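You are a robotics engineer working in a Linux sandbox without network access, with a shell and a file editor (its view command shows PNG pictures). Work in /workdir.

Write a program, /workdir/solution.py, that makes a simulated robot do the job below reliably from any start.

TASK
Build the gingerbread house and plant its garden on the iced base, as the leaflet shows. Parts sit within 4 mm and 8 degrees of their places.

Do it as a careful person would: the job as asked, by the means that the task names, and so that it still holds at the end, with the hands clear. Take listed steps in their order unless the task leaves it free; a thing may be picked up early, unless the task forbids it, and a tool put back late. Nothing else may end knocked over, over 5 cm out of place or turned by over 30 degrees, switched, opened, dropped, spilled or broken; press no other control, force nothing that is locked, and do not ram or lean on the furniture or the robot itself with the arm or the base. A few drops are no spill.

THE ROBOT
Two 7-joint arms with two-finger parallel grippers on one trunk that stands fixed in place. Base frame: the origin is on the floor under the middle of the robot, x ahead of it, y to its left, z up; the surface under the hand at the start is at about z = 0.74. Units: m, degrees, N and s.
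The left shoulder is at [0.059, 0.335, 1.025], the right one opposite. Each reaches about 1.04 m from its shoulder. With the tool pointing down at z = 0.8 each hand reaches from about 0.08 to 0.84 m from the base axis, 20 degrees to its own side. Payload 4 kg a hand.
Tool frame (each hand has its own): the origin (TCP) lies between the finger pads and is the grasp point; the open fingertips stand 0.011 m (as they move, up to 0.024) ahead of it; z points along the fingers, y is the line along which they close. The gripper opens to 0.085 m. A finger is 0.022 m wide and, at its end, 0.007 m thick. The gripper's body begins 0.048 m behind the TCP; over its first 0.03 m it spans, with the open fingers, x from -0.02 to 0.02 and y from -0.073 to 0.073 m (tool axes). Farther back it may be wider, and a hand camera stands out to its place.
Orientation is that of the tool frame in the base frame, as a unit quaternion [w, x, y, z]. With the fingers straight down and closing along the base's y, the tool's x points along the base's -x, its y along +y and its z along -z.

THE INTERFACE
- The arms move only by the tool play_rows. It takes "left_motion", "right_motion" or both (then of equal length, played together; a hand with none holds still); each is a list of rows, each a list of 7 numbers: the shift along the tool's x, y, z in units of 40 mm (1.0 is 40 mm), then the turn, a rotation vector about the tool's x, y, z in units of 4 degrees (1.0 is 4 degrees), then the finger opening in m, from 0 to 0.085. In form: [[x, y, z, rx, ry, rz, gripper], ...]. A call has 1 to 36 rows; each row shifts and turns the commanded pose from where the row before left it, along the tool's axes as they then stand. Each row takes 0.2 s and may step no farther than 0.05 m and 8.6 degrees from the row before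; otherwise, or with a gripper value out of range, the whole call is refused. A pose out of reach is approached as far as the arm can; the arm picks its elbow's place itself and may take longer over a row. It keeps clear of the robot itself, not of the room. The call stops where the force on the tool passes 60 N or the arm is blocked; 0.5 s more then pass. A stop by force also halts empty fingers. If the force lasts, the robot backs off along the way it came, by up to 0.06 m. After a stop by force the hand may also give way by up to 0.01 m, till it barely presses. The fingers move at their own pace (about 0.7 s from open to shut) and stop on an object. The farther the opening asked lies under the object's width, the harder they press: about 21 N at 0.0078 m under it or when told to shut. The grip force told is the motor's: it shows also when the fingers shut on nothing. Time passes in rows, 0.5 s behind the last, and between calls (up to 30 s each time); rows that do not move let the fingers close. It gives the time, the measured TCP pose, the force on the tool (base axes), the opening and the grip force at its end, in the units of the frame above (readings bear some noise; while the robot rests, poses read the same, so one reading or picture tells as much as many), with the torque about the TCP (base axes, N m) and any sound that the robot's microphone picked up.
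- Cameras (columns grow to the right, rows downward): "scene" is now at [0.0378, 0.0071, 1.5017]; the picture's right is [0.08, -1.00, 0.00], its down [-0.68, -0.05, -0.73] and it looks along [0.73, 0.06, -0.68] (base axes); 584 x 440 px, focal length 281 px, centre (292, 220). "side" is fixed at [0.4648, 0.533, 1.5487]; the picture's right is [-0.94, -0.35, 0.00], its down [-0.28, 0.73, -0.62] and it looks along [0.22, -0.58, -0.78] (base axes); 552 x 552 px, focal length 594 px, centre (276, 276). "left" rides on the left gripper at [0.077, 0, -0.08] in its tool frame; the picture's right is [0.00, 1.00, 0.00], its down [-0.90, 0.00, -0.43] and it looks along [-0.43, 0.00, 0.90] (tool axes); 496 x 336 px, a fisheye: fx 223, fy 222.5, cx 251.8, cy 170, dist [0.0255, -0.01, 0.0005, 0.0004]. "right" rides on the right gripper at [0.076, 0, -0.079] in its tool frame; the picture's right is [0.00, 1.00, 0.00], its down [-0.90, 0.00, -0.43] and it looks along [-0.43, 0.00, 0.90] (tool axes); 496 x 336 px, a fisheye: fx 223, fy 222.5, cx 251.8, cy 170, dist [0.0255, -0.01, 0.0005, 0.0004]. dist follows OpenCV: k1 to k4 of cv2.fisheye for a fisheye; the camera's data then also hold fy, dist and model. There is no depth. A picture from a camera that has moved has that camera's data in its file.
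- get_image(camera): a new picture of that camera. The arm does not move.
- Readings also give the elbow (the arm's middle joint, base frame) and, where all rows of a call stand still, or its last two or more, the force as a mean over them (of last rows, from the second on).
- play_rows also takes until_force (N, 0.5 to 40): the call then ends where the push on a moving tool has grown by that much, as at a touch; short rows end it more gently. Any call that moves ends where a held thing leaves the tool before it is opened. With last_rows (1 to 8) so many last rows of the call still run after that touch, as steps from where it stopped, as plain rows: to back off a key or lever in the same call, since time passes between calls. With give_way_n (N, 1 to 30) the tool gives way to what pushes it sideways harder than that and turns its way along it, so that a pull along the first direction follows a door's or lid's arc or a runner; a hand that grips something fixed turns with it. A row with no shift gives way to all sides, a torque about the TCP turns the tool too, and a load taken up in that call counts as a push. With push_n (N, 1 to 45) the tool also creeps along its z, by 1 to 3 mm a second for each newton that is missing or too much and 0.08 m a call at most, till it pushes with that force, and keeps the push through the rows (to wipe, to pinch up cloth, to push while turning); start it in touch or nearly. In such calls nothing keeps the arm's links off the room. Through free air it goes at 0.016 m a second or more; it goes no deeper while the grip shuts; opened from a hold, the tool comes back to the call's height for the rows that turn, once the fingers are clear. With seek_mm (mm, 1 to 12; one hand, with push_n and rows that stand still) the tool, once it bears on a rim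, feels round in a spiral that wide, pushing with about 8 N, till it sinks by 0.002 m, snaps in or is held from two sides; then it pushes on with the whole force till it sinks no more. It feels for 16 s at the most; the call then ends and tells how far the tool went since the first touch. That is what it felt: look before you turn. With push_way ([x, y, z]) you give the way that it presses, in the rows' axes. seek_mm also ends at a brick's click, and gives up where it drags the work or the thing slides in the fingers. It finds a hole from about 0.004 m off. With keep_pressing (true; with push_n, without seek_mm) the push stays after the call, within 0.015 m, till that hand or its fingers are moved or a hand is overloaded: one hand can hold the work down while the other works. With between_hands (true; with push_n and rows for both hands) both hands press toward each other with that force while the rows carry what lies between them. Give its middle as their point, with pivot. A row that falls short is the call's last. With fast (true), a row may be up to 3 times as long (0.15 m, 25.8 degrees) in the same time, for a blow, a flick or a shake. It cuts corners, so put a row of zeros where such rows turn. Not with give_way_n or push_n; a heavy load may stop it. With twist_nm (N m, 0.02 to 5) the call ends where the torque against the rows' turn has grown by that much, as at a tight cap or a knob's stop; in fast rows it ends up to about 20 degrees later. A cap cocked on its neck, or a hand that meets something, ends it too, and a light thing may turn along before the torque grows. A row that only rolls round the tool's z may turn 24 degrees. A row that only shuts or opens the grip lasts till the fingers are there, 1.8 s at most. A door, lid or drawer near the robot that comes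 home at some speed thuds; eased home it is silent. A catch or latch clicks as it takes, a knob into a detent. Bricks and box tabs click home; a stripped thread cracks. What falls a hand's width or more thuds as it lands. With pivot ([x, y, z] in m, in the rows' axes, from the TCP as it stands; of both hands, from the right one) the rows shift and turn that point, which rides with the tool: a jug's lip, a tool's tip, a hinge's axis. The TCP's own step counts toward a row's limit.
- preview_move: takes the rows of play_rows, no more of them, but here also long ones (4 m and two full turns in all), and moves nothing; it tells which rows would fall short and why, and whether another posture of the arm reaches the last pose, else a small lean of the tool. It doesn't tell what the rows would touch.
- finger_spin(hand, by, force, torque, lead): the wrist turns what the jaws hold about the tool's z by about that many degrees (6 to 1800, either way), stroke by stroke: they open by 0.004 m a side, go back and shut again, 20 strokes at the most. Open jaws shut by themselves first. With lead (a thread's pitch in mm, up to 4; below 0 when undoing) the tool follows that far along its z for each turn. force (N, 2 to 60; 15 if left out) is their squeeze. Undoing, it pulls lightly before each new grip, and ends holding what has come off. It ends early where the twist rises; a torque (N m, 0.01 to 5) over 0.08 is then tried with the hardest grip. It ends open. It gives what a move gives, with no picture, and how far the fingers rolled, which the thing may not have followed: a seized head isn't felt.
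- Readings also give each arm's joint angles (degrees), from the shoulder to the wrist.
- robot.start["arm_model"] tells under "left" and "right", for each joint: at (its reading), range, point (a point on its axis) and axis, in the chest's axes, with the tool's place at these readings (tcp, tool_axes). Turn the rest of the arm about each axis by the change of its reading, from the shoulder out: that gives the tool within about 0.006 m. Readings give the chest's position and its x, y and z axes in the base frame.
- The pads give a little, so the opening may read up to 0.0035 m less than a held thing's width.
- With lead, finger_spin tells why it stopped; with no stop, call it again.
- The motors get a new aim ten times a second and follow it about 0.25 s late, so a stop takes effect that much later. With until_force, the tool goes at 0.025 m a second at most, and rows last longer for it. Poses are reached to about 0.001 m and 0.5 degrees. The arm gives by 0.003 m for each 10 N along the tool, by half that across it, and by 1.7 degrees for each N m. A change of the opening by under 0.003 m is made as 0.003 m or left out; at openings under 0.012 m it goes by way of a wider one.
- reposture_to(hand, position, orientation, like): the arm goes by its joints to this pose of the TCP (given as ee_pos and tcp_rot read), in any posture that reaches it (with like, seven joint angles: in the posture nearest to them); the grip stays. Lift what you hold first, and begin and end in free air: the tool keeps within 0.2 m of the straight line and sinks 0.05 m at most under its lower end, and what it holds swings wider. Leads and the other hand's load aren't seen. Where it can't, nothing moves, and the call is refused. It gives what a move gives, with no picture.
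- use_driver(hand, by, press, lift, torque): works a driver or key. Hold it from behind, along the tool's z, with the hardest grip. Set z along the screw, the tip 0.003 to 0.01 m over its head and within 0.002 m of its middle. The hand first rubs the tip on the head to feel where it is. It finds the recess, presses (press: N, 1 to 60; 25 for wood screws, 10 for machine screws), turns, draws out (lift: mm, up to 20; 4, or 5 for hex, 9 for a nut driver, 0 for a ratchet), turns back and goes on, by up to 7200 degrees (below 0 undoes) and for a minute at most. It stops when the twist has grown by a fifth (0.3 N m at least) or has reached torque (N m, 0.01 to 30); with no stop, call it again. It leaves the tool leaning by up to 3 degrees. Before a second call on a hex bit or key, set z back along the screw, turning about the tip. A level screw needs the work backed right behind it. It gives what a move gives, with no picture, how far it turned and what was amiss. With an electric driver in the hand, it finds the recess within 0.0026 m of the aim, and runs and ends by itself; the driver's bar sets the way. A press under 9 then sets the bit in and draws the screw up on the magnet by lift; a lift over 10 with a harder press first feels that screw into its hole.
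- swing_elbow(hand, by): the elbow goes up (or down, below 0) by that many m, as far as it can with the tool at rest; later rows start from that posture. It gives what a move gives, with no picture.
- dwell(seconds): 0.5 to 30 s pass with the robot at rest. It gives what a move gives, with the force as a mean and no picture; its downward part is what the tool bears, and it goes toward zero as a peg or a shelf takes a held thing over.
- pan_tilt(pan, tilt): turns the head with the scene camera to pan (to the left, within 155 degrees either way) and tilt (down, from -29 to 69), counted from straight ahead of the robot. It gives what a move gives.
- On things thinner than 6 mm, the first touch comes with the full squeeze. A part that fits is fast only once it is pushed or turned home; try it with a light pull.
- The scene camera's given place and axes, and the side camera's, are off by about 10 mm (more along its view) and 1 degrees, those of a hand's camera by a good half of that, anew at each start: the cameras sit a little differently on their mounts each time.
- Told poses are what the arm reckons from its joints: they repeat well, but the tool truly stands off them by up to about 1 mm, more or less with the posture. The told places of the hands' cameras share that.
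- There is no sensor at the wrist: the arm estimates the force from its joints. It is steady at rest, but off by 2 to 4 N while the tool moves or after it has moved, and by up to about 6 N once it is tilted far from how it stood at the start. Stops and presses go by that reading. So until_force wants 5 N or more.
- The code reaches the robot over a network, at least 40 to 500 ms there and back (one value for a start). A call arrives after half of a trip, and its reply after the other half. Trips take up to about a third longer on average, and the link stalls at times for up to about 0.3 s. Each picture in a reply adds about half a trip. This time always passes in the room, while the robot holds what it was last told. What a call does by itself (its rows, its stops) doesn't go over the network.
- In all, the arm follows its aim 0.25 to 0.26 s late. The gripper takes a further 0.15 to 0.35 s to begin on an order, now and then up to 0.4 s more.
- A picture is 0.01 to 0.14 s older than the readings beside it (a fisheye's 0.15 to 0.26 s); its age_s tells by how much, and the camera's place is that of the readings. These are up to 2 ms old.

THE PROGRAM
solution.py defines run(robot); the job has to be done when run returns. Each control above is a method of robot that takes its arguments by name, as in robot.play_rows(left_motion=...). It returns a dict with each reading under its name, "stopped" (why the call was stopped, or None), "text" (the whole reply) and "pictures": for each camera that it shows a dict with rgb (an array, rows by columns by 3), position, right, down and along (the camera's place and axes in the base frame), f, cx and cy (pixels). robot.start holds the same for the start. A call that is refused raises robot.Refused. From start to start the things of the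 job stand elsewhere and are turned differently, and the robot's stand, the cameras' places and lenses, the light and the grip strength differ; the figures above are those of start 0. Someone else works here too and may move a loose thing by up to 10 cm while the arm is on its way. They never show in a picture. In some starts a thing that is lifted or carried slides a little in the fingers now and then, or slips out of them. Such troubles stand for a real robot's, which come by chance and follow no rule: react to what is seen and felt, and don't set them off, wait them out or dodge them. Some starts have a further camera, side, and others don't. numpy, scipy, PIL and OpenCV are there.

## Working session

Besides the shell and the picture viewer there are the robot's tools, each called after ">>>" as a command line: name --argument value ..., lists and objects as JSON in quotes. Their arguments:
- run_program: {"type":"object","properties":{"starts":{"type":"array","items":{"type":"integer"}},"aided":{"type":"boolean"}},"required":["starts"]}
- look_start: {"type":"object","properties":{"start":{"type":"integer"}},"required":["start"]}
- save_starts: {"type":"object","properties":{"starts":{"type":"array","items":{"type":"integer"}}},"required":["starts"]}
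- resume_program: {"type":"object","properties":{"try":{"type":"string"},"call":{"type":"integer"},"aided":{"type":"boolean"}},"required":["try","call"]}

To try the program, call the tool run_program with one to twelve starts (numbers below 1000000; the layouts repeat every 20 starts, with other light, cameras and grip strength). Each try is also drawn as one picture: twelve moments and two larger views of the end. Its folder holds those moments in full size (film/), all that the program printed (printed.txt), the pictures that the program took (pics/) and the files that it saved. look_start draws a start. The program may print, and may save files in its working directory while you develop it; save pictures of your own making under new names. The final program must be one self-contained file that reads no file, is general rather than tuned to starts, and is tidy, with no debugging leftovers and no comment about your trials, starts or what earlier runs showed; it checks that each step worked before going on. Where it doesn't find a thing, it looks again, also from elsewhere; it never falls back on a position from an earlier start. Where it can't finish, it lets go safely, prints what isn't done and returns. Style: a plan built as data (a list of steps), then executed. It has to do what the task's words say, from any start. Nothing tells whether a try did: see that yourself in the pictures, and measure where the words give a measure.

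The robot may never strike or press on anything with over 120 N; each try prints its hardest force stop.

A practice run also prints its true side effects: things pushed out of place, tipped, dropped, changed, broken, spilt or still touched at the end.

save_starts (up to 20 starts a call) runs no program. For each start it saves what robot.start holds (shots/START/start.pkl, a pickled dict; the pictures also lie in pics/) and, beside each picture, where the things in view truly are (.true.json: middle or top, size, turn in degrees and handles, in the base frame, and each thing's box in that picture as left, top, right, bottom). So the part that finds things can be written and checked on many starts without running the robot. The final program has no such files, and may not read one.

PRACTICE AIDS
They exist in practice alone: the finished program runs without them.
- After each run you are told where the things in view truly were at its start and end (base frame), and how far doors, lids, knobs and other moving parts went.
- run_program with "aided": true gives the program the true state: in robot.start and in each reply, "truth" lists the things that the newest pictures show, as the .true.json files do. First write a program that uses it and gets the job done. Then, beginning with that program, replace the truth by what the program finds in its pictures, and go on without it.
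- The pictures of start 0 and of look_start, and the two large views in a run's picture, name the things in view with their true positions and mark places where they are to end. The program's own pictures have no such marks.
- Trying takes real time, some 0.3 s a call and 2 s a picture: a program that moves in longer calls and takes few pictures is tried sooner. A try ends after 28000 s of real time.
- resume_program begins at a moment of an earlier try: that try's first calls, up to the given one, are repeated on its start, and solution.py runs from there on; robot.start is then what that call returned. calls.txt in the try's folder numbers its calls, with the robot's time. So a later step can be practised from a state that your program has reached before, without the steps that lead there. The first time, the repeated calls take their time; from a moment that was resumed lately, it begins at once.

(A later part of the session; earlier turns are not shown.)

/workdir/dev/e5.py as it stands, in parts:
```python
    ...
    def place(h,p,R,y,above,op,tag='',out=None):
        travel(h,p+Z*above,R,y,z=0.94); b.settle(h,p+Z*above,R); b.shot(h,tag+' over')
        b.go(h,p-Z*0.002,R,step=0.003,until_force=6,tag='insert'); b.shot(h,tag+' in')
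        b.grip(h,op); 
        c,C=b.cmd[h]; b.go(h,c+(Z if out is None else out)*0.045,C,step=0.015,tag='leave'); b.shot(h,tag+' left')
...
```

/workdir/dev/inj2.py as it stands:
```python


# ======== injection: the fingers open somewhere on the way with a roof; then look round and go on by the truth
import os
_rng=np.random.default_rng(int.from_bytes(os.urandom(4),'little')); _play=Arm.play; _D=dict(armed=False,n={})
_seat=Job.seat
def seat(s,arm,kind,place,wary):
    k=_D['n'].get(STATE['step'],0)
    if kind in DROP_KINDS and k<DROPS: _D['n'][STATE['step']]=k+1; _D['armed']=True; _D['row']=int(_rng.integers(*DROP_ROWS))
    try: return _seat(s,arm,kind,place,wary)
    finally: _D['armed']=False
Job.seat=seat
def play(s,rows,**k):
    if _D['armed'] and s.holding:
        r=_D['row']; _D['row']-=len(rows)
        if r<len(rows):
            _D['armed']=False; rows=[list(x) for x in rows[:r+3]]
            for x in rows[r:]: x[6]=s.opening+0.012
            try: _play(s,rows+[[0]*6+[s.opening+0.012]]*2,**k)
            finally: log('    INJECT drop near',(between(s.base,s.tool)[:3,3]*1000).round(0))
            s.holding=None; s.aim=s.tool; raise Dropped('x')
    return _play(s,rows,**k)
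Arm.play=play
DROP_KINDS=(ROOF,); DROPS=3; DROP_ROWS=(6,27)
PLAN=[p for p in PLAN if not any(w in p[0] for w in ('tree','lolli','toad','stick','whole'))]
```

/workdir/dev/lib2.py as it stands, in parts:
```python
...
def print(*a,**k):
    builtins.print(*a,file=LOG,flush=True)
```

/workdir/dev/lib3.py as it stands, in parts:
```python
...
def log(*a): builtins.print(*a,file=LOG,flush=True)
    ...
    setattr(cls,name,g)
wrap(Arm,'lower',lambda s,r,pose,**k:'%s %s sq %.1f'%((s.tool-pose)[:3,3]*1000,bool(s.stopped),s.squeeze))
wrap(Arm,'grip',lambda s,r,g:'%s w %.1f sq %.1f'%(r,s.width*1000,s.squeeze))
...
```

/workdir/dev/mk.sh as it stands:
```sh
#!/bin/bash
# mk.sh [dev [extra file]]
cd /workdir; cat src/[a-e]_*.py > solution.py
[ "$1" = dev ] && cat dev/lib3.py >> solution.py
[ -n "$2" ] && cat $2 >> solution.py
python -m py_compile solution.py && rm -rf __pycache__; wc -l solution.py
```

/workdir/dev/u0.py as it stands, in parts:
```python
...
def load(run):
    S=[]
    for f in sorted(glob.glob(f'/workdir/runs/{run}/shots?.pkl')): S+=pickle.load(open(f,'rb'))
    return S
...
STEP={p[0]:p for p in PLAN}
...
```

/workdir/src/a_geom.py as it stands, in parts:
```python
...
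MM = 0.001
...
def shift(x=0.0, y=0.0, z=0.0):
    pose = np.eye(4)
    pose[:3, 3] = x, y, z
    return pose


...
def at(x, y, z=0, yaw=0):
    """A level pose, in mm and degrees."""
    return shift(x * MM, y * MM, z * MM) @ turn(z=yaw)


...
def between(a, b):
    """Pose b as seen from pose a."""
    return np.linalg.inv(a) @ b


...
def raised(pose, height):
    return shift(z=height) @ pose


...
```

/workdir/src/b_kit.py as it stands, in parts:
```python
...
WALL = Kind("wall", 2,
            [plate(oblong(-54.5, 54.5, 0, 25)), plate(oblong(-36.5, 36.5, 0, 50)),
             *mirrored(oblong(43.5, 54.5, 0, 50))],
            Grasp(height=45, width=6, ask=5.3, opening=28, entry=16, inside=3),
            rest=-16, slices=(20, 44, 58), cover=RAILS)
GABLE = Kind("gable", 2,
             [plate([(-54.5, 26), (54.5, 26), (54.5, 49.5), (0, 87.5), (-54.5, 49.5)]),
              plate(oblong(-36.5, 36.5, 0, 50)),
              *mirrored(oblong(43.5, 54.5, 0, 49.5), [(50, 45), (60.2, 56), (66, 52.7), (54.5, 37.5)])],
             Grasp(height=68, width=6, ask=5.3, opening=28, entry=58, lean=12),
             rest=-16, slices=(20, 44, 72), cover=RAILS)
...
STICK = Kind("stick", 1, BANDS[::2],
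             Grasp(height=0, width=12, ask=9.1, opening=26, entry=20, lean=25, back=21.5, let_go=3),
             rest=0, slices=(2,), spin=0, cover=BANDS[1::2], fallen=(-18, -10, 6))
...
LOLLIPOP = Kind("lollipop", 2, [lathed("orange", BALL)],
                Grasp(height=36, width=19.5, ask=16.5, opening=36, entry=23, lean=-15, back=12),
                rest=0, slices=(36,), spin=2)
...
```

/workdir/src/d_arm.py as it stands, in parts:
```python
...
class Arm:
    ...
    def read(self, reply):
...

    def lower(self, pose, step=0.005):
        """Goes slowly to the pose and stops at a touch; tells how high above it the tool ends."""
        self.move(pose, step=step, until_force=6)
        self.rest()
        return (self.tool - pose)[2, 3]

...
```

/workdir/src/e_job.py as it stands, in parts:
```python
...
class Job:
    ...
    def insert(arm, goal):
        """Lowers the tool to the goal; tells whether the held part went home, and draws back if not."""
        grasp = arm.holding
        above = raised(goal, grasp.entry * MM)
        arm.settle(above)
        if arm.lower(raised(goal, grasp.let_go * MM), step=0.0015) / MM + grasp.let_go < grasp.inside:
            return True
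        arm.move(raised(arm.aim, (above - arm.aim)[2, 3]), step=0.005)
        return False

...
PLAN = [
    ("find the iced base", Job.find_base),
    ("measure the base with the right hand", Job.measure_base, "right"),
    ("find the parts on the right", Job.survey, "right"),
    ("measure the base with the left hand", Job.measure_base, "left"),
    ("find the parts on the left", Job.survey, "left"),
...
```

```bash
cd /workdir; cat > dev/w7.py <<'E'
from u0 import *
import collections,re
T=lambda s:(s['truth']['things'] if isinstance(s['truth'],dict) else s['truth'])
R=collections.defaultdict(list); TB=shift(.653,-.01,.764)
vec=lambda s:np.array([float(x) for x in re.findall(r'-?\d+\.\d+',s)])
for d in sorted(sum([glob.glob('/workdir/runs/%s_*'%r) for r in sys.argv[1:]],[])):
    S=load(d.split('/')[-1])
    for i,s in enumerate(S):
        if s.get('who') in('seat','measure_hold') and S[i-1].get('who')=='reach_round':
            p=STEP[s['step']]; K=p[3]; g=K.grasp
            if K not in(WALL,GABLE,LOLLIPOP): continue
            cz=dict(wall=25,gable=44.25,tree=16,lollipop=16,toadstool=7)[K.name]*MM
            near=lambda s:np.array(min([t for t in T(s) if K.name in t['name']],key=lambda t:np.linalg.norm(t['centre']-s['tool'][:3,3]))['centre'])
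            h=lambda s:between(s['tool']@np.linalg.inv(g.hold),shift(*near(s)))[0,3]*1000
            be=between(TB@p[4],s['base']@p[4])[0,3]*1000
            fin=between(TB@p[4],shift(*near(S[i+1])))[0,3]*1000 if S[i+1].get('who')=='check' else np.nan
            R[s['step']].append([h(S[i-1]),h(s),be,fin])
print('x in part frame: before grip, held, base error, final')
for k,v in R.items():
    v=np.array(v); print('%-16s'%k,len(v),'mean',np.nanmean(v,0).round(2).tolist(),'sd',np.nanstd(v,0).round(2).tolist())
E
cd dev; python w7.py 024 025 028 029
```

```text
x in part frame: before grip, held, base error, final
left wall        22 mean [0.15, -0.21, -0.22, -0.33] sd [0.6, 0.79, 0.47, 0.47]
right wall       21 mean [-0.74, -0.38, -0.24, -0.17] sd [0.64, 0.54, 0.36, 0.55]
back gable       21 mean [0.33, 0.34, -0.03, 0.08] sd [0.68, 0.73, 0.63, 0.64]
front gable      21 mean [0.76, 0.22, -0.06, -0.33] sd [0.62, 0.59, 0.45, 0.62]
right lollipop   17 mean [-0.37, -0.28, -0.22, -0.38] sd [0.56, 0.56, 0.37, 0.48]
left lollipop    17 mean [-0.08, -0.23, -0.25, -0.5] sd [0.37, 0.45, 0.51, 0.5]
```

```bash
cd /workdir; python - <<'E'
def sub(f,a,b):
    s=open(f).read(); assert s.count(a)==1,(f,a,s.count(a)); open(f,'w').write(s.replace(a,b))
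sub('src/d_arm.py','''    def lower(self, pose, step=0.005):''','''    def lower(self, pose, step=0.005, force=6):''')
sub('src/d_arm.py','until_force=6','until_force=force')
sub('src/e_job.py','''        if arm.lower(raised(goal, grasp.let_go * MM), step=0.0015) / MM + grasp.let_go < grasp.inside:
''','''        step, force = (1.5 * MM, 6) if grasp.thin else (0.4 * MM, 5)  # a harder touch would tip a round part
        if arm.lower(raised(goal, grasp.let_go * MM), step, force) / MM + grasp.let_go < grasp.inside:
''')
E
cat > dev/inj3.py <<'E'


DROP_KINDS=(STICK,); DROPS=1; DROP_ROWS=(1,22); PLAN=_PLAN
_seat3=Job.seat; _seen=set()
def seat3(s,arm,kind,place,wary):
    if STATE['step'] not in _seen and kind.spin==2:
        _seen.add(STATE['step']); a=_rng.uniform(0,2*np.pi); r=_rng.uniform(1.6,2.6); e=(r*np.cos(a),r*np.sin(a))
        log('    INJECT',kind.name,np.array(e)); place=place@at(*e)
    return _seat3(s,arm,kind,place,wary)
Job.seat=seat3
E
sed 's/^PLAN=\[p/_PLAN=PLAN; PLAN=[p/' dev/inj2.py > /tmp/i.py; cat dev/inj3.py >> /tmp/i.py; dev/mk.sh dev /tmp/i.py
```

```text
1156 solution.py
```

>>> run_program --starts '[126,127,128,129]' --aided true

```text
start 126: the program ran to its end; ended at 265 s after 149 calls; force stops 0; side effects: none; picture: runs/033_start126/film.png
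truly, at the start (base frame, m): gingerbread wall middle [0.723, 0.235, 0.773], turned -90.0 degrees; gingerbread gable middle [0.793, 0.235, 0.792], turned -90.0 degrees; gingerbread roof middle [0.648, 0.235, 0.759], turned 0.0 degrees; gingerbread wall middle [0.723, -0.255, 0.773], turned -90.0 degrees; gingerbread gable middle [0.793, -0.255, 0.792], turned -90.0 degrees; gingerbread roof middle [0.648, -0.255, 0.759], turned 0.0 degrees; peppermint stick middle [0.799, -0.01, 0.764], turned 0.0 degrees; sugar tree middle [0.568, 0.155, 0.78], turned -90.0 degrees; sugar tree middle [0.568, 0.251, 0.78], turned -90.0 degrees; sugar tree middle [0.568, -0.25, 0.78], turned -90.0 degrees; orange lollipop middle [0.568, 0.203, 0.78], turned -90.0 degrees; orange lollipop middle [0.568, -0.31, 0.78], turned -90.0 degrees; red toadstool middle [0.568, 0.299, 0.771], turned -90.0 degrees; red toadstool middle [0.568, -0.19, 0.771], turned -90.0 degrees; iced base middle [0.653, -0.01, 0.759], turned -90.0 degrees; green work board middle [0.683, -0.01, 0.752], turned -90.0 degrees
truly, at the end (base frame, m): gingerbread wall middle [0.723, 0.235, 0.773], turned -90.0 degrees; gingerbread gable middle [0.793, 0.235, 0.792], turned -90.0 degrees; gingerbread roof middle [0.648, 0.235, 0.759], turned 0.0 degrees; gingerbread wall middle [0.723, -0.255, 0.773], turned -90.0 degrees; gingerbread gable middle [0.793, -0.255, 0.792], turned -90.0 degrees; gingerbread roof middle [0.648, -0.255, 0.759], turned 0.0 degrees; peppermint stick middle [0.799, -0.01, 0.764], turned 0.0 degrees; sugar tree middle [0.568, 0.155, 0.78], turned -90.0 degrees; sugar tree middle [0.568, 0.251, 0.78], turned -90.0 degrees; sugar tree middle [0.568, -0.25, 0.78], turned -90.0 degrees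; orange lollipop middle [0.568, 0.203, 0.78], turned -90.0 degrees; orange lollipop middle [0.568, -0.31, 0.78], turned -90.0 degrees; red toadstool middle [0.568, 0.299, 0.771], turned -90.0 degrees; red toadstool middle [0.568, -0.19, 0.771], turned -90.0 degrees
Stopped at 'left wall': <lambda>() takes 3 positional arguments but 5 were given. Not done: left wall; right wall; back gable; front gable; left roof; right roof; peppermint stick on the ridge; first tree; second tree; third tree; right lollipop; left lollipop; left toadstool; right toadstool; check the whole; take the hands away.

start 127: the program ran to its end; ended at 223 s after 153 calls; force stops 0; side effects: none; picture: runs/033_start127/film.png
truly, at the start (base frame, m): gingerbread wall middle [0.723, 0.235, 0.773], turned -90.0 degrees; gingerbread gable middle [0.793, 0.235, 0.792], turned -90.0 degrees; gingerbread roof middle [0.648, 0.235, 0.759], turned 0.0 degrees; gingerbread wall middle [0.723, -0.255, 0.773], turned -90.0 degrees; gingerbread gable middle [0.793, -0.255, 0.792], turned -90.0 degrees; gingerbread roof middle [0.648, -0.255, 0.759], turned 0.0 degrees; peppermint stick middle [0.799, -0.01, 0.764], turned 0.0 degrees; sugar tree middle [0.568, 0.155, 0.78], turned -90.0 degrees; sugar tree middle [0.568, 0.251, 0.78], turned -90.0 degrees; sugar tree middle [0.568, -0.25, 0.78], turned -90.0 degrees; orange lollipop middle [0.568, 0.203, 0.78], turned -90.0 degrees; orange lollipop middle [0.568, -0.31, 0.78], turned -90.0 degrees; red toadstool middle [0.568, 0.299, 0.771], turned -90.0 degrees; red toadstool middle [0.568, -0.19, 0.771], turned -90.0 degrees; iced base middle [0.653, -0.01, 0.759], turned -90.0 degrees; green work board middle [0.683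, -0.01, 0.752], turned -90.0 degrees
truly, at the end (base frame, m): gingerbread wall middle [0.723, 0.236, 0.773], turned -90.0 degrees; gingerbread gable middle [0.793, 0.235, 0.792], turned -90.0 degrees; gingerbread roof middle [0.648, 0.235, 0.759], turned 0.0 degrees; gingerbread wall middle [0.723, -0.255, 0.773], turned -90.0 degrees; gingerbread gable middle [0.793, -0.255, 0.792], turned -90.0 degrees; gingerbread roof middle [0.648, -0.255, 0.759], turned 0.0 degrees; peppermint stick middle [0.799, -0.01, 0.764], turned 0.0 degrees; sugar tree middle [0.568, 0.155, 0.78], turned -90.0 degrees; sugar tree middle [0.568, 0.251, 0.78], turned -90.0 degrees; sugar tree middle [0.568, -0.25, 0.78], turned -90.0 degrees; orange lollipop middle [0.568, 0.203, 0.78], turned -90.0 degrees; orange lollipop middle [0.568, -0.31, 0.78], turned -90.0 degrees; red toadstool middle [0.568, 0.299, 0.771], turned -90.0 degrees; red toadstool middle [0.568, -0.19, 0.771], turned -90.0 degrees
Stopped at 'left wall': <lambda>() takes 3 positional arguments but 5 were given. Not done: left wall; right wall; back gable; front gable; left roof; right roof; peppermint stick on the ridge; first tree; second tree; third tree; right lollipop; left lollipop; left toadstool; right toadstool; check the whole; take the hands away.

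start 128: the program ran to its end; ended at 258 s after 149 calls; force stops 0; side effects: none; picture: runs/033_start128/film.png
truly, at the start (base frame, m): gingerbread wall middle [0.723, 0.235, 0.773], turned -90.0 degrees; gingerbread gable middle [0.793, 0.235, 0.792], turned -90.0 degrees; gingerbread roof middle [0.648, 0.235, 0.759], turned 0.0 degrees; gingerbread wall middle [0.723, -0.255, 0.773], turned -90.0 degrees; gingerbread gable middle [0.793, -0.255, 0.792], turned -90.0 degrees; gingerbread roof middle [0.648, -0.255, 0.759], turned 0.0 degrees; peppermint stick middle [0.799, -0.01, 0.764], turned 0.0 degrees; sugar tree middle [0.568, 0.155, 0.78], turned -90.0 degrees; sugar tree middle [0.568, 0.251, 0.78], turned -90.0 degrees; sugar tree middle [0.568, -0.25, 0.78], turned -90.0 degrees; orange lollipop middle [0.568, 0.203, 0.78], turned -90.0 degrees; orange lollipop middle [0.568, -0.31, 0.78], turned -90.0 degrees; red toadstool middle [0.568, 0.299, 0.771], turned -90.0 degrees; red toadstool middle [0.568, -0.19, 0.771], turned -90.0 degrees; iced base middle [0.653, -0.01, 0.759], turned -90.0 degrees; green work board middle [0.683, -0.01, 0.752], turned -90.0 degrees
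truly, at the end (base frame, m): gingerbread wall middle [0.724, 0.234, 0.773], turned -90.0 degrees; gingerbread gable middle [0.793, 0.235, 0.792], turned -90.0 degrees; gingerbread roof middle [0.648, 0.235, 0.759], turned 0.0 degrees; gingerbread wall middle [0.723, -0.255, 0.773], turned -90.0 degrees; gingerbread gable middle [0.793, -0.255, 0.792], turned -90.0 degrees; gingerbread roof middle [0.648, -0.255, 0.759], turned 0.0 degrees; peppermint stick middle [0.799, -0.01, 0.764], turned 0.0 degrees; sugar tree middle [0.568, 0.155, 0.78], turned -90.0 degrees; sugar tree middle [0.568, 0.251, 0.78], turned -90.0 degrees; sugar tree middle [0.568, -0.25, 0.78], turned -90.0 degrees; orange lollipop middle [0.568, 0.203, 0.78], turned -90.0 degrees; orange lollipop middle [0.568, -0.31, 0.78], turned -90.0 degrees; red toadstool middle [0.568, 0.299, 0.771], turned -90.0 degrees; red toadstool middle [0.568, -0.19, 0.771], turned -90.0 degrees
Stopped at 'left wall': <lambda>() takes 3 positional arguments but 5 were given. Not done: left wall; right wall; back gable; front gable; left roof; right roof; peppermint stick on the ridge; first tree; second tree; third tree; right lollipop; left lollipop; left toadstool; right toadstool; check the whole; take the hands away.

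start 129: the program ran to its end; ended at 225 s after 147 calls; force stops 0; side effects: none; picture: runs/033_start129/film.png
truly, at the start (base frame, m): gingerbread wall middle [0.723, 0.235, 0.773], turned -90.0 degrees; gingerbread gable middle [0.793, 0.235, 0.792], turned -90.0 degrees; gingerbread roof middle [0.648, 0.235, 0.759], turned 0.0 degrees; gingerbread wall middle [0.723, -0.255, 0.773], turned -90.0 degrees; gingerbread gable middle [0.793, -0.255, 0.792], turned -90.0 degrees; gingerbread roof middle [0.648, -0.255, 0.759], turned 0.0 degrees; peppermint stick middle [0.799, -0.01, 0.764], turned 0.0 degrees; sugar tree middle [0.568, 0.155, 0.78], turned -90.0 degrees; sugar tree middle [0.568, 0.251, 0.78], turned -90.0 degrees; sugar tree middle [0.568, -0.25, 0.78], turned -90.0 degrees; orange lollipop middle [0.568, 0.203, 0.78], turned -90.0 degrees; orange lollipop middle [0.568, -0.31, 0.78], turned -90.0 degrees; red toadstool middle [0.568, 0.299, 0.771], turned -90.0 degrees; red toadstool middle [0.568, -0.19, 0.771], turned -90.0 degrees; iced base middle [0.653, -0.01, 0.759], turned -90.0 degrees; green work board middle [0.683, -0.01, 0.752], turned -90.0 degrees
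truly, at the end (base frame, m): gingerbread wall middle [0.723, 0.236, 0.773], turned -90.0 degrees; gingerbread gable middle [0.793, 0.235, 0.792], turned -90.0 degrees; gingerbread roof middle [0.648, 0.235, 0.759], turned 0.0 degrees; gingerbread wall middle [0.723, -0.255, 0.773], turned -90.0 degrees; gingerbread gable middle [0.793, -0.255, 0.792], turned -90.0 degrees; gingerbread roof middle [0.648, -0.255, 0.759], turned 0.0 degrees; peppermint stick middle [0.799, -0.01, 0.764], turned 0.0 degrees; sugar tree middle [0.568, 0.155, 0.78], turned -90.0 degrees; sugar tree middle [0.568, 0.251, 0.78], turned -90.0 degrees; sugar tree middle [0.568, -0.25, 0.78], turned -90.0 degrees; orange lollipop middle [0.568, 0.203, 0.78], turned -90.0 degrees; orange lollipop middle [0.568, -0.31, 0.78], turned -90.0 degrees; red toadstool middle [0.568, 0.299, 0.771], turned -90.0 degrees; red toadstool middle [0.568, -0.19, 0.771], turned -90.0 degrees
Stopped at 'left wall': <lambda>() takes 3 positional arguments but 5 were given. Not done: left wall; right wall; back gable; front gable; left roof; right roof; peppermint stick on the ridge; first tree; second tree; third tree; right lollipop; left lollipop; left toadstool; right toadstool; check the whole; take the hands away.
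```

```bash
cd /workdir; for d in runs/033_*; do echo $d; sed -n '/== pepper/,/== first/p' $d/log.txt | grep -v "fit reach\|File\|\^\^\|fit measure_hold" | cut -c1-150 | head -24; sed -n '/== first/,$p' $d/log.txt | awk '/^==/{printf "\n%s %s:",$2,$3} /INJECT/{printf " %s%s%s",$3,$4,$5} /lower/{n=split($0,a,"]"); m=split(a[1],b," "); printf " %s",b[m]}'; done
```

```text
runs/033_start126
runs/033_start127
runs/033_start128
runs/033_start129
```

```bash
cd /workdir; sed -i "s/lambda s,r,pose,\*\*k:/lambda s,r,pose,*a,**k:/" dev/lib3.py; cp /tmp/i.py dev/inj23.py; dev/mk.sh dev dev/inj23.py; cat > dev/pegs.sh <<'E'
for d in /workdir/runs/$1_*; do echo; echo $d; sed -n '/== pepper/,/== first/p' $d/log.txt | grep -v "fit reach\|File\|\^\^\|fit measure_hold" | cut -c1-150 | head -24; sed -n '/== first/,$p' $d/log.txt | awk '/^==/{printf "\n%s %s:",$2,$3} /INJECT/{printf " %s %s %s",$3,$4,$5} /lower/{n=split($0,a,"]"); m=split(a[1],b," "); printf " %s",b[m]}'; done
E
```

```text
1156 solution.py
```

>>> run_program --starts '[126,127,128]' --aided true

```text
start 126: the program ran to its end; ended at 922 s after 525 calls; force stops 0; side effects: none; picture: runs/034_start126/film.png
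truly, at the start (base frame, m): gingerbread wall middle [0.723, 0.235, 0.773], turned -90.0 degrees; gingerbread gable middle [0.793, 0.235, 0.792], turned -90.0 degrees; gingerbread roof middle [0.648, 0.235, 0.759], turned 0.0 degrees; gingerbread wall middle [0.723, -0.255, 0.773], turned -90.0 degrees; gingerbread gable middle [0.793, -0.255, 0.792], turned -90.0 degrees; gingerbread roof middle [0.648, -0.255, 0.759], turned 0.0 degrees; peppermint stick middle [0.799, -0.01, 0.764], turned 0.0 degrees; sugar tree middle [0.568, 0.155, 0.78], turned -90.0 degrees; sugar tree middle [0.568, 0.251, 0.78], turned -90.0 degrees; sugar tree middle [0.568, -0.25, 0.78], turned -90.0 degrees; orange lollipop middle [0.568, 0.203, 0.78], turned -90.0 degrees; orange lollipop middle [0.568, -0.31, 0.78], turned -90.0 degrees; red toadstool middle [0.568, 0.299, 0.771], turned -90.0 degrees; red toadstool middle [0.568, -0.19, 0.771], turned -90.0 degrees; iced base middle [0.653, -0.01, 0.759], turned -90.0 degrees; green work board middle [0.683, -0.01, 0.752], turned -90.0 degrees
truly, at the end (base frame, m): gingerbread wall middle [0.653, 0.03, 0.789], turned 179.0 degrees; gingerbread gable middle [0.613, -0.009, 0.808], turned -90.0 degrees; gingerbread roof middle [0.653, 0.025, 0.842], turned 89.0 degrees; gingerbread wall middle [0.653, -0.05, 0.789], turned 0.0 degrees; gingerbread gable middle [0.693, -0.01, 0.808], turned -90.0 degrees; gingerbread roof middle [0.653, -0.045, 0.842], turned -91.0 degrees; peppermint stick middle [0.782, -0.049, 0.754], turned -176.0 degrees; sugar tree middle [0.568, 0.155, 0.78], turned -90.0 degrees; sugar tree middle [0.568, 0.251, 0.78], turned -90.0 degrees; sugar tree middle [0.568, -0.25, 0.78], turned -90.0 degrees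; orange lollipop middle [0.568, 0.203, 0.78], turned -90.0 degrees; orange lollipop middle [0.568, -0.31, 0.78], turned -90.0 degrees; red toadstool middle [0.568, 0.299, 0.771], turned -90.0 degrees; red toadstool middle [0.568, -0.19, 0.771], turned -90.0 degrees
The stick slipped out of the fingers; looking for it.
Stopped at 'peppermint stick on the ridge': the stick could not be set in its place. Not done: peppermint stick on the ridge; first tree; second tree; third tree; right lollipop; left lollipop; left toadstool; right toadstool; check the whole; take the hands away.

start 127: the program ran to its end; ended at 1417 s after 934 calls; force stops 0; side effects: none; picture: runs/034_start127/film.png
truly, at the start (base frame, m): gingerbread wall middle [0.723, 0.235, 0.773], turned -90.0 degrees; gingerbread gable middle [0.793, 0.235, 0.792], turned -90.0 degrees; gingerbread roof middle [0.648, 0.235, 0.759], turned 0.0 degrees; gingerbread wall middle [0.723, -0.255, 0.773], turned -90.0 degrees; gingerbread gable middle [0.793, -0.255, 0.792], turned -90.0 degrees; gingerbread roof middle [0.648, -0.255, 0.759], turned 0.0 degrees; peppermint stick middle [0.799, -0.01, 0.764], turned 0.0 degrees; sugar tree middle [0.568, 0.155, 0.78], turned -90.0 degrees; sugar tree middle [0.568, 0.251, 0.78], turned -90.0 degrees; sugar tree middle [0.568, -0.25, 0.78], turned -90.0 degrees; orange lollipop middle [0.568, 0.203, 0.78], turned -90.0 degrees; orange lollipop middle [0.568, -0.31, 0.78], turned -90.0 degrees; red toadstool middle [0.568, 0.299, 0.771], turned -90.0 degrees; red toadstool middle [0.568, -0.19, 0.771], turned -90.0 degrees; iced base middle [0.653, -0.01, 0.759], turned -90.0 degrees; green work board middle [0.683, -0.01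, 0.752], turned -90.0 degrees
truly, at the end (base frame, m): gingerbread wall middle [0.652, 0.029, 0.789], turned -180.0 degrees; gingerbread gable middle [0.612, -0.012, 0.808], turned -90.0 degrees; gingerbread roof middle [0.652, 0.023, 0.842], turned 90.0 degrees; gingerbread wall middle [0.653, -0.051, 0.789], turned 0.0 degrees; gingerbread gable middle [0.693, -0.011, 0.808], turned -90.0 degrees; gingerbread roof middle [0.652, -0.046, 0.842], turned -90.0 degrees; peppermint stick middle [0.671, -0.011, 0.858], turned -90.0 degrees; sugar tree middle [0.652, -0.108, 0.78], turned -90.0 degrees; sugar tree middle [0.712, 0.087, 0.78], turned -90.0 degrees; sugar tree middle [0.712, -0.108, 0.78], turned -90.0 degrees; orange lollipop middle [0.575, 0.02, 0.78], turned -180.0 degrees; orange lollipop middle [0.574, -0.04, 0.78], turned 0.0 degrees; red toadstool middle [0.632, 0.086, 0.771], turned -81.0 degrees; red toadstool middle [0.582, -0.1, 0.771], turned -90.0 degrees
The stick slipped out of the fingers; looking for it.
The house is built and the garden planted.

start 128: the program ran to its end; ended at 1895 s after 1075 calls; force stops 0; side effects: none; picture: runs/034_start128/film.png
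truly, at the start (base frame, m): gingerbread wall middle [0.723, 0.235, 0.773], turned -90.0 degrees; gingerbread gable middle [0.793, 0.235, 0.792], turned -90.0 degrees; gingerbread roof middle [0.648, 0.235, 0.759], turned 0.0 degrees; gingerbread wall middle [0.723, -0.255, 0.773], turned -90.0 degrees; gingerbread gable middle [0.793, -0.255, 0.792], turned -90.0 degrees; gingerbread roof middle [0.648, -0.255, 0.759], turned 0.0 degrees; peppermint stick middle [0.799, -0.01, 0.764], turned 0.0 degrees; sugar tree middle [0.568, 0.155, 0.78], turned -90.0 degrees; sugar tree middle [0.568, 0.251, 0.78], turned -90.0 degrees; sugar tree middle [0.568, -0.25, 0.78], turned -90.0 degrees; orange lollipop middle [0.568, 0.203, 0.78], turned -90.0 degrees; orange lollipop middle [0.568, -0.31, 0.78], turned -90.0 degrees; red toadstool middle [0.568, 0.299, 0.771], turned -90.0 degrees; red toadstool middle [0.568, -0.19, 0.771], turned -90.0 degrees; iced base middle [0.653, -0.01, 0.759], turned -90.0 degrees; green work board middle [0.683, -0.01, 0.752], turned -90.0 degrees
truly, at the end (base frame, m): gingerbread wall middle [0.653, 0.03, 0.789], turned 179.0 degrees; gingerbread gable middle [0.613, -0.009, 0.808], turned -91.0 degrees; gingerbread roof middle [0.653, 0.025, 0.842], turned 89.0 degrees; gingerbread wall middle [0.653, -0.05, 0.789], turned 0.0 degrees; gingerbread gable middle [0.693, -0.01, 0.808], turned -90.0 degrees; gingerbread roof middle [0.654, -0.045, 0.842], turned -91.0 degrees; peppermint stick middle [0.653, -0.01, 0.858], turned -91.0 degrees; sugar tree middle [0.652, -0.107, 0.78], turned -83.0 degrees; sugar tree middle [0.712, 0.087, 0.78], turned -91.0 degrees; sugar tree middle [0.713, -0.107, 0.78], turned -90.0 degrees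; orange lollipop middle [0.575, 0.021, 0.78], turned -180.0 degrees; orange lollipop middle [0.575, -0.039, 0.78], turned 5.0 degrees; red toadstool middle [0.633, 0.087, 0.771], turned -90.0 degrees; red toadstool middle [0.582, -0.101, 0.771], turned -90.0 degrees
The roof slipped out of the fingers; looking for it.
The stick slipped out of the fingers; looking for it.
The house is built and the garden planted.
```

```bash
cd /workdir; bash dev/pegs.sh 034
```

```text
/workdir/runs/034_start126
== peppermint stick on the ridge #377 t=0
    parts stick [67, 68] [(798.6, -10.5, 763.3, 90.0)] shares [0.9, 0.89, 0.77, 0.76, 0.66, 0.63]
    lower #393 [-0.2  0.5 -0.0] False sq 0.0
    grip #405 True w 12.0 sq 12.8
    INJECT drop near [ 51.0  -7.0 176.0]
PRINT The stick slipped out of the fingers; looking for it.
    fit measure_placed stick [70, 71] [ 1.3  3.7  0.7 -0.0 -0.0 -1.2] 0.07/149 err[131.4 -32.3 105.2] tilt95
    fit measure_placed stick [70, 71, 72, 73, 74] [-0.5  4.0  1.6  0.0 -1.2 -0.8] 0.06/407 err[131.5 -33.0 103.6] tilt95
    parts stick [70, 71, 72, 73, 74] [] shares [0.04, 0.03]
    parts stick [75, 76, 77, 78] [(781.4, -49.8, 754.0, 94.1)] shares [0.74, 0.74, 0.74, 0.74, 0.74, 0.61]
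    parts stick [79, 80] [(781.8, -49.2, 752.9, 94.3)] shares [0.92, 0.92, 0.92, 0.92, 0.92, 0.92]
      stop right stopped in row 12 (right hand): the force on the tool changed by as mu [-0.7 -2.1  0.7]
    lower #455 [-0.1  0.3  6.6] False sq 0.0
    parts stick [81, 82] [(781.7, -49.1, 753.2, 94.3)] shares [0.92, 0.92, 0.92, 0.92, 0.92, 0.92]
      stop right stopped in row 12 (right hand): the force on the tool changed by as mu [ 0.2 -1.2 -0.7]
    lower #472 [-0.7 -0.9  5.7] False sq 0.3
    parts stick [83, 84] [(781.6, -49.3, 753.0, 94.3)] shares [0.92, 0.92, 0.92, 0.92, 0.92, 0.91]
      stop right stopped in row 12 (right hand): the force on the tool changed by as mu [ 0.1 -1.2 -0.4]
    lower #489 [ 0.1 -1.2  5.5] False sq 0.0
    parts stick [85, 86] [(781.6, -49.2, 753.0, 94.2)] shares [0.92, 0.92, 0.92, 0.92, 0.92, 0.92]
      stop right stopped in row 12 (right hand): the force on the tool changed by as mu [ 0.3 -0.9  0.3]
    lower #506 [-1.4  0.3  6.5] False sq 0.1
    parts stick [87, 88] [(781.8, -49.1, 752.6, 94.2)] shares [0.92, 0.92, 0.92, 0.92, 0.92, 0.92]
      stop right stopped in row 12 (right hand): the force on the tool changed by as mu [ 0.3 -2.2  1.4]

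/workdir/runs/034_start127
== peppermint stick on the ridge #379 t=0
    parts stick [67, 68] [(798.8, -10.5, 763.9, 89.9)] shares [0.87, 0.87, 0.74, 0.73, 0.66, 0.63]
    lower #395 [-0.1  0.1 -0.5] False sq 0.2
    grip #401 True w 12.1 sq 10.4
    INJECT drop near [ -8.0  -0.0 175.0]
PRINT The stick slipped out of the fingers; looking for it.
    fit measure_placed stick [70, 71] [6.3 3.7 1.3 0.0 0.2 6.3] 0.52/150 err[19.4 -0.2 -1.5] tilt45
    fit measure_placed stick [70, 71, 72, 73, 74] [ 6.6  4.7  1.6  0.0 -0.0  8.6] 0.61/444 err[19.9 -0.0 -1.3] tilt45
    parts stick [70, 71, 72, 73, 74] [(646.3, -15.4, 860.9, -171.1)] shares [0.58, 0.57]
    parts stick [75, 76] [(646.5, -15.2, 860.7, -171.0)] shares [0.63, 0.61, 0.5, 0.5, 0.5, 0.5]
    lower #438 [-0.3 -0.2 -0.1] False sq 0.3
    grip #444 True w 12.1 sq 12.0
    lower #459 [-0.9 -0.6 -0.4] False sq 11.8
    fit measure_placed stick [79, 80] [ 1.1  1.3 -1.5  0.0 -0.9  0.4] 0.74/138 err[20.2  0.4 -0.7] tilt27
== first tree #468 t=0

first tree: 0.4 [-1.1 -1.6]  0.6
second tree: -0.6 [-1.6 0.5]  0.8
third tree: 0.4 [0.6 1.6]  10.9 13.3 13.4 4.5
right lollipop: 1.0 [-2.0 0.8]  0.4
left lollipop: 0.6 [1.7 1.0]  0.2
left toadstool: 0.3 [ 2.1 -1.4] 12.6 12.6 15.3 -0.3
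right toadstool: -0.1 [ 1.6 -0.8] 11.5 13.0 0.3
check the:
take the:
/workdir/runs/034_start128
== peppermint stick on the ridge #463 t=0
    parts stick [79, 80] [(799.9, -10.2, 763.1, 90.1)] shares [0.84, 0.83, 0.75, 0.74, 0.68, 0.63]
    lower #479 [-0.2  0.2  0.7] False sq 0.1
    grip #491 True w 11.9 sq 13.0
    INJECT drop near [139.0 -10.0  48.0]
PRINT The stick slipped out of the fingers; looking for it.
    fit measure_placed stick [82, 83] [ 0.0  2.2 -0.1  0.0  0.0  0.4] 0.00/145 err[143.3  -0.1  94.7] tilt27
    fit measure_placed stick [82, 83, 84, 85, 86] [ 0.6  1.4 -0.8 -0.0 -0.3 -1.3] 0.01/410 err[144.4   3.7  93.1] tilt27
    parts stick [82, 83, 84, 85, 86] [] shares [0.03, 0.02]
    parts stick [87, 88, 89, 90] [(797.8, -11.7, 763.5, 90.4)] shares [0.7, 0.68, 0.68, 0.66, 0.66, 0.59]
    parts stick [91, 92] [(798.5, -10.8, 763.0, 90.6)] shares [0.89, 0.87, 0.87, 0.87, 0.87, 0.87]
    lower #540 [ 0.1  1.5 -0.7] False sq 0.1
    grip #552 True w 11.9 sq 10.2
    lower #561 [0.1 0.7 0.3] False sq 9.8
    fit measure_placed stick [95, 96] [-0.4 -0.4 -1.4  0.0  0.9 -1.4] 0.84/140 err[-1.0 -0.4 -1.7] tilt26
== first tree #570 t=0

first tree: 0.7 [ 0.9 -2.3] 11.9 13.6 11.4 0.7
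second tree: 0.1 [1.7 0.7]  2.4
third tree: 0.1 [ 2.3 -0.9] 13.7 13.6 13.0 9.9 12.5 12.7 12.1 0.2
right lollipop: 0.4 [1.3 1.2]  0.9
left lollipop: 0.8 [0.3 1.8]  0.6
left toadstool: 0.0 [-0.6 2.3]  12.7 12.5 14.7 12.2 1.1
right toadstool: -0.1 [-1.4 1.5]  1.3
check the:
take the:
```

```bash
cd /workdir; grep -B4 -A14 "PRINT The roof" runs/034_start128/log.txt | cut -c1-150; grep -l "left the tool\|slipped" runs/0[01]*/printed.txt runs/02[0-3]*/printed.txt runs/0[01]*/log.txt runs/02[0-3]*/log.txt 2>/dev/null | head
```

```text
    fit reach_round roof [57] [ 0.6  0.5 -0.5 -0.2  0.1  0.2] 0.94/227 err[ 1.1  0.3 -0.4] tilt0
    fit reach_round roof [55, 56, 57] [0.1 0.1 0.1 0.2 0.2 0.2] 0.89/597 err[ 0.6 -0.0  0.3] tilt0
    grip #326 True w 17.5 sq 6.1
      stop left stopped in row 5 (left hand): the held thing left the tool; the comman [-1.8  1.3 -0.5]
PRINT The roof slipped out of the fingers; looking for it.
    fit measure_placed roof [58, 59] [-3.3 -3.9 -1.8 -2.7  1.8 -2.6] 0.04/220 err[-222.3  -20.2  -62.8] tilt0
    fit measure_placed roof [58, 59, 60, 61, 62] [-1.4 -2.7 -1.8 -2.5  0.9 -2.1] 0.01/510 err[-221.3  -17.2  -59.2] tilt0
    parts roof [58, 59, 60, 61, 62] [] shares [0.27, 0.16, 0.15, 0.07]
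    parts roof [63, 64, 65, 66] [(645.3, 236.2, 749.1, -0.0)] shares [0.83, 0.83, 0.82, 0.82, 0.82, 0.82]
    parts roof [67, 68] [(646.7, 235.5, 745.7, 0.3)] shares [0.9, 0.9, 0.9, 0.9, 0.9, 0.9]
    lower #376 [0.2 0.0 0.4] False sq 0.0
    fit reach_round roof [69] [-0.1  0.8  0.8 -0.3  0.2  0.1] 0.93/229 err[ 1.6  0.2 -0.9] tilt0
    fit reach_round roof [67, 68, 69] [-0.6  0.5  1.6  0.0  0.2  0.1] 0.89/600 err[ 1.1 -0.1 -0.2] tilt0
    grip #388 True w 17.5 sq 8.5
    fit measure_hold roof [70] [-0.6 -0.1  0.8 -0.1  0.4 -0.3] 0.73/166 err[ 1.0 -0.2  0.3] tilt35
    lower #403 [0.4 0.3 2.3] False sq 8.0
    fit measure_placed roof [71, 72] [ 0.1 -1.0  0.2  2.0 -0.8  0.8] 0.66/219 err[-0.2 -0.4  0.0] tilt35
== right roof #412 t=0
    parts roof [73, 74] [(649.5, -255.6, 747.4, 0.1)] shares [0.89, 0.88]
runs/018_start15/log.txt
runs/018_start5/log.txt
runs/018_start9/log.txt
runs/019_start15/log.txt
```

```bash
cd /workdir; for f in runs/018_start15 runs/018_start5 runs/018_start9 runs/019_start15; do echo $f; grep -B4 -A1 "left the tool\|slipped" $f/log.txt | cut -c1-170 | head -8; done; sed -n 326,330p runs/034_start128/calls.txt | tr '\n' ';'
```

```text
runs/018_start15
    left 1 [0.567 0.2   0.812] [14.7, 48.2, -13.6, 82.3, 27.6, 60.2, 49.6] [0.36 0.26 1.31] None []
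    left 1 [0.569 0.199 0.812] [14.8, 48.3, -13.6, 81.9, 27.6, 60.4, 49.7] [0.36 0.25 1.31] None []
    left 1 [0.568 0.2   0.812] [14.7, 48.3, -13.6, 82.0, 27.6, 60.4, 49.7] [0.36 0.26 1.31] None []
    left 1 [0.568 0.2   0.812] [14.7, 48.2, -13.6, 82.1, 27.6, 60.4, 49.7] [0.36 0.26 1.31] None []
    left 6 [0.568 0.2   0.815] [14.7, 47.9, -13.7, 82.0, 27.5, 60.7, 49.8] [0.36 0.26 1.31] stopped in row 1 (left hand): the held thing left the tool; the commanded pose
    left 20 [0.572 0.02  0.834] [17.3, 48.0, -32.6, 85.1, 46.1, 48.6, 111.7] [0.36 0.24 1.31] None []
runs/018_start5
    right 1 [ 0.796 -0.021  0.785] [10.6, 76.2, -19.2, 27.6, -4.1, 62.3, 80.6] [ 0.46 -0.26  1.13] None []
    right 1 [ 0.796 -0.021  0.785] [10.6, 76.2, -19.2, 27.5, -4.1, 62.3, 80.6] [ 0.46 -0.26  1.13] None []
    right 1 [ 0.796 -0.019  0.785] [10.8, 76.4, -19.2, 27.2, -4.1, 62.4, 80.5] [ 0.46 -0.26  1.13] None []
    right 1 [ 0.796 -0.02   0.785] [10.7, 76.4, -19.2, 27.2, -4.1, 62.5, 80.5] [ 0.46 -0.26  1.13] None []
    right 6 [ 0.791 -0.019  0.814] [10.7, 73.5, -19.2, 28.5, -4.0, 63.9, 79.5] [ 0.46 -0.26  1.15] stopped in row 6 (right hand): the held thing left the tool; the comman
    right 18 [ 0.643 -0.01   0.901] [46.1, 42.6, 20.0, 78.4, 0.1, 39.6, -33.8] [ 0.26 -0.13  1.33] None []
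runs/018_start9
    right 1 [ 0.796 -0.02   0.841] [10.8, 73.7, -21.9, 23.4, -1.0, 68.8, 78.0] [ 0.46 -0.26  1.15] None []
    right 6 [ 0.796 -0.02   0.786] [10.2, 76.7, -22.0, 26.8, -1.0, 62.8, 79.8] [ 0.46 -0.26  1.12] None []
    right 1 [ 0.796 -0.02   0.786] [10.2, 76.7, -22.0, 26.9, -1.0, 62.7, 79.8] [ 0.46 -0.26  1.12] None []
    right 1 [ 0.796 -0.019  0.785] [10.5, 77.2, -22.0, 25.6, -1.0, 63.8, 79.6] [ 0.46 -0.26  1.12] None []
    right 6 [ 0.79  -0.02   0.814] [10.2, 74.0, -22.0, 27.8, -1.0, 64.6, 78.6] [ 0.46 -0.26  1.14] stopped in row 6 (right hand): the held thing left the tool; the comman
    right 18 [ 0.643 -0.01   0.901] [45.0, 42.4, 17.7, 78.5, 2.9, 39.4, -35.8] [ 0.27 -0.13  1.33] None []
runs/019_start15
left joints allow a turn about the tool's z of: [150.0, -290.0]
chest position: [0.0, -0.0001, 1.0248]
chest axes: [[1.0, 0.0, 0.0], [0.0, 1.0, 0.0], [0.0, 0.0, 1.0]]
head pan, tilt: [-1.8, 48.2]
0.0171 0.1 stopped in row 1 (left hand): the held thing left the tool; the commanded pose is now the measured one
0.0171 0.0 None
326 523.5 s dwell;327 525.6 s play_rows;328 527.5 s play_rows;329 528.8 s play_rows;330 530.2 s play_rows;
```

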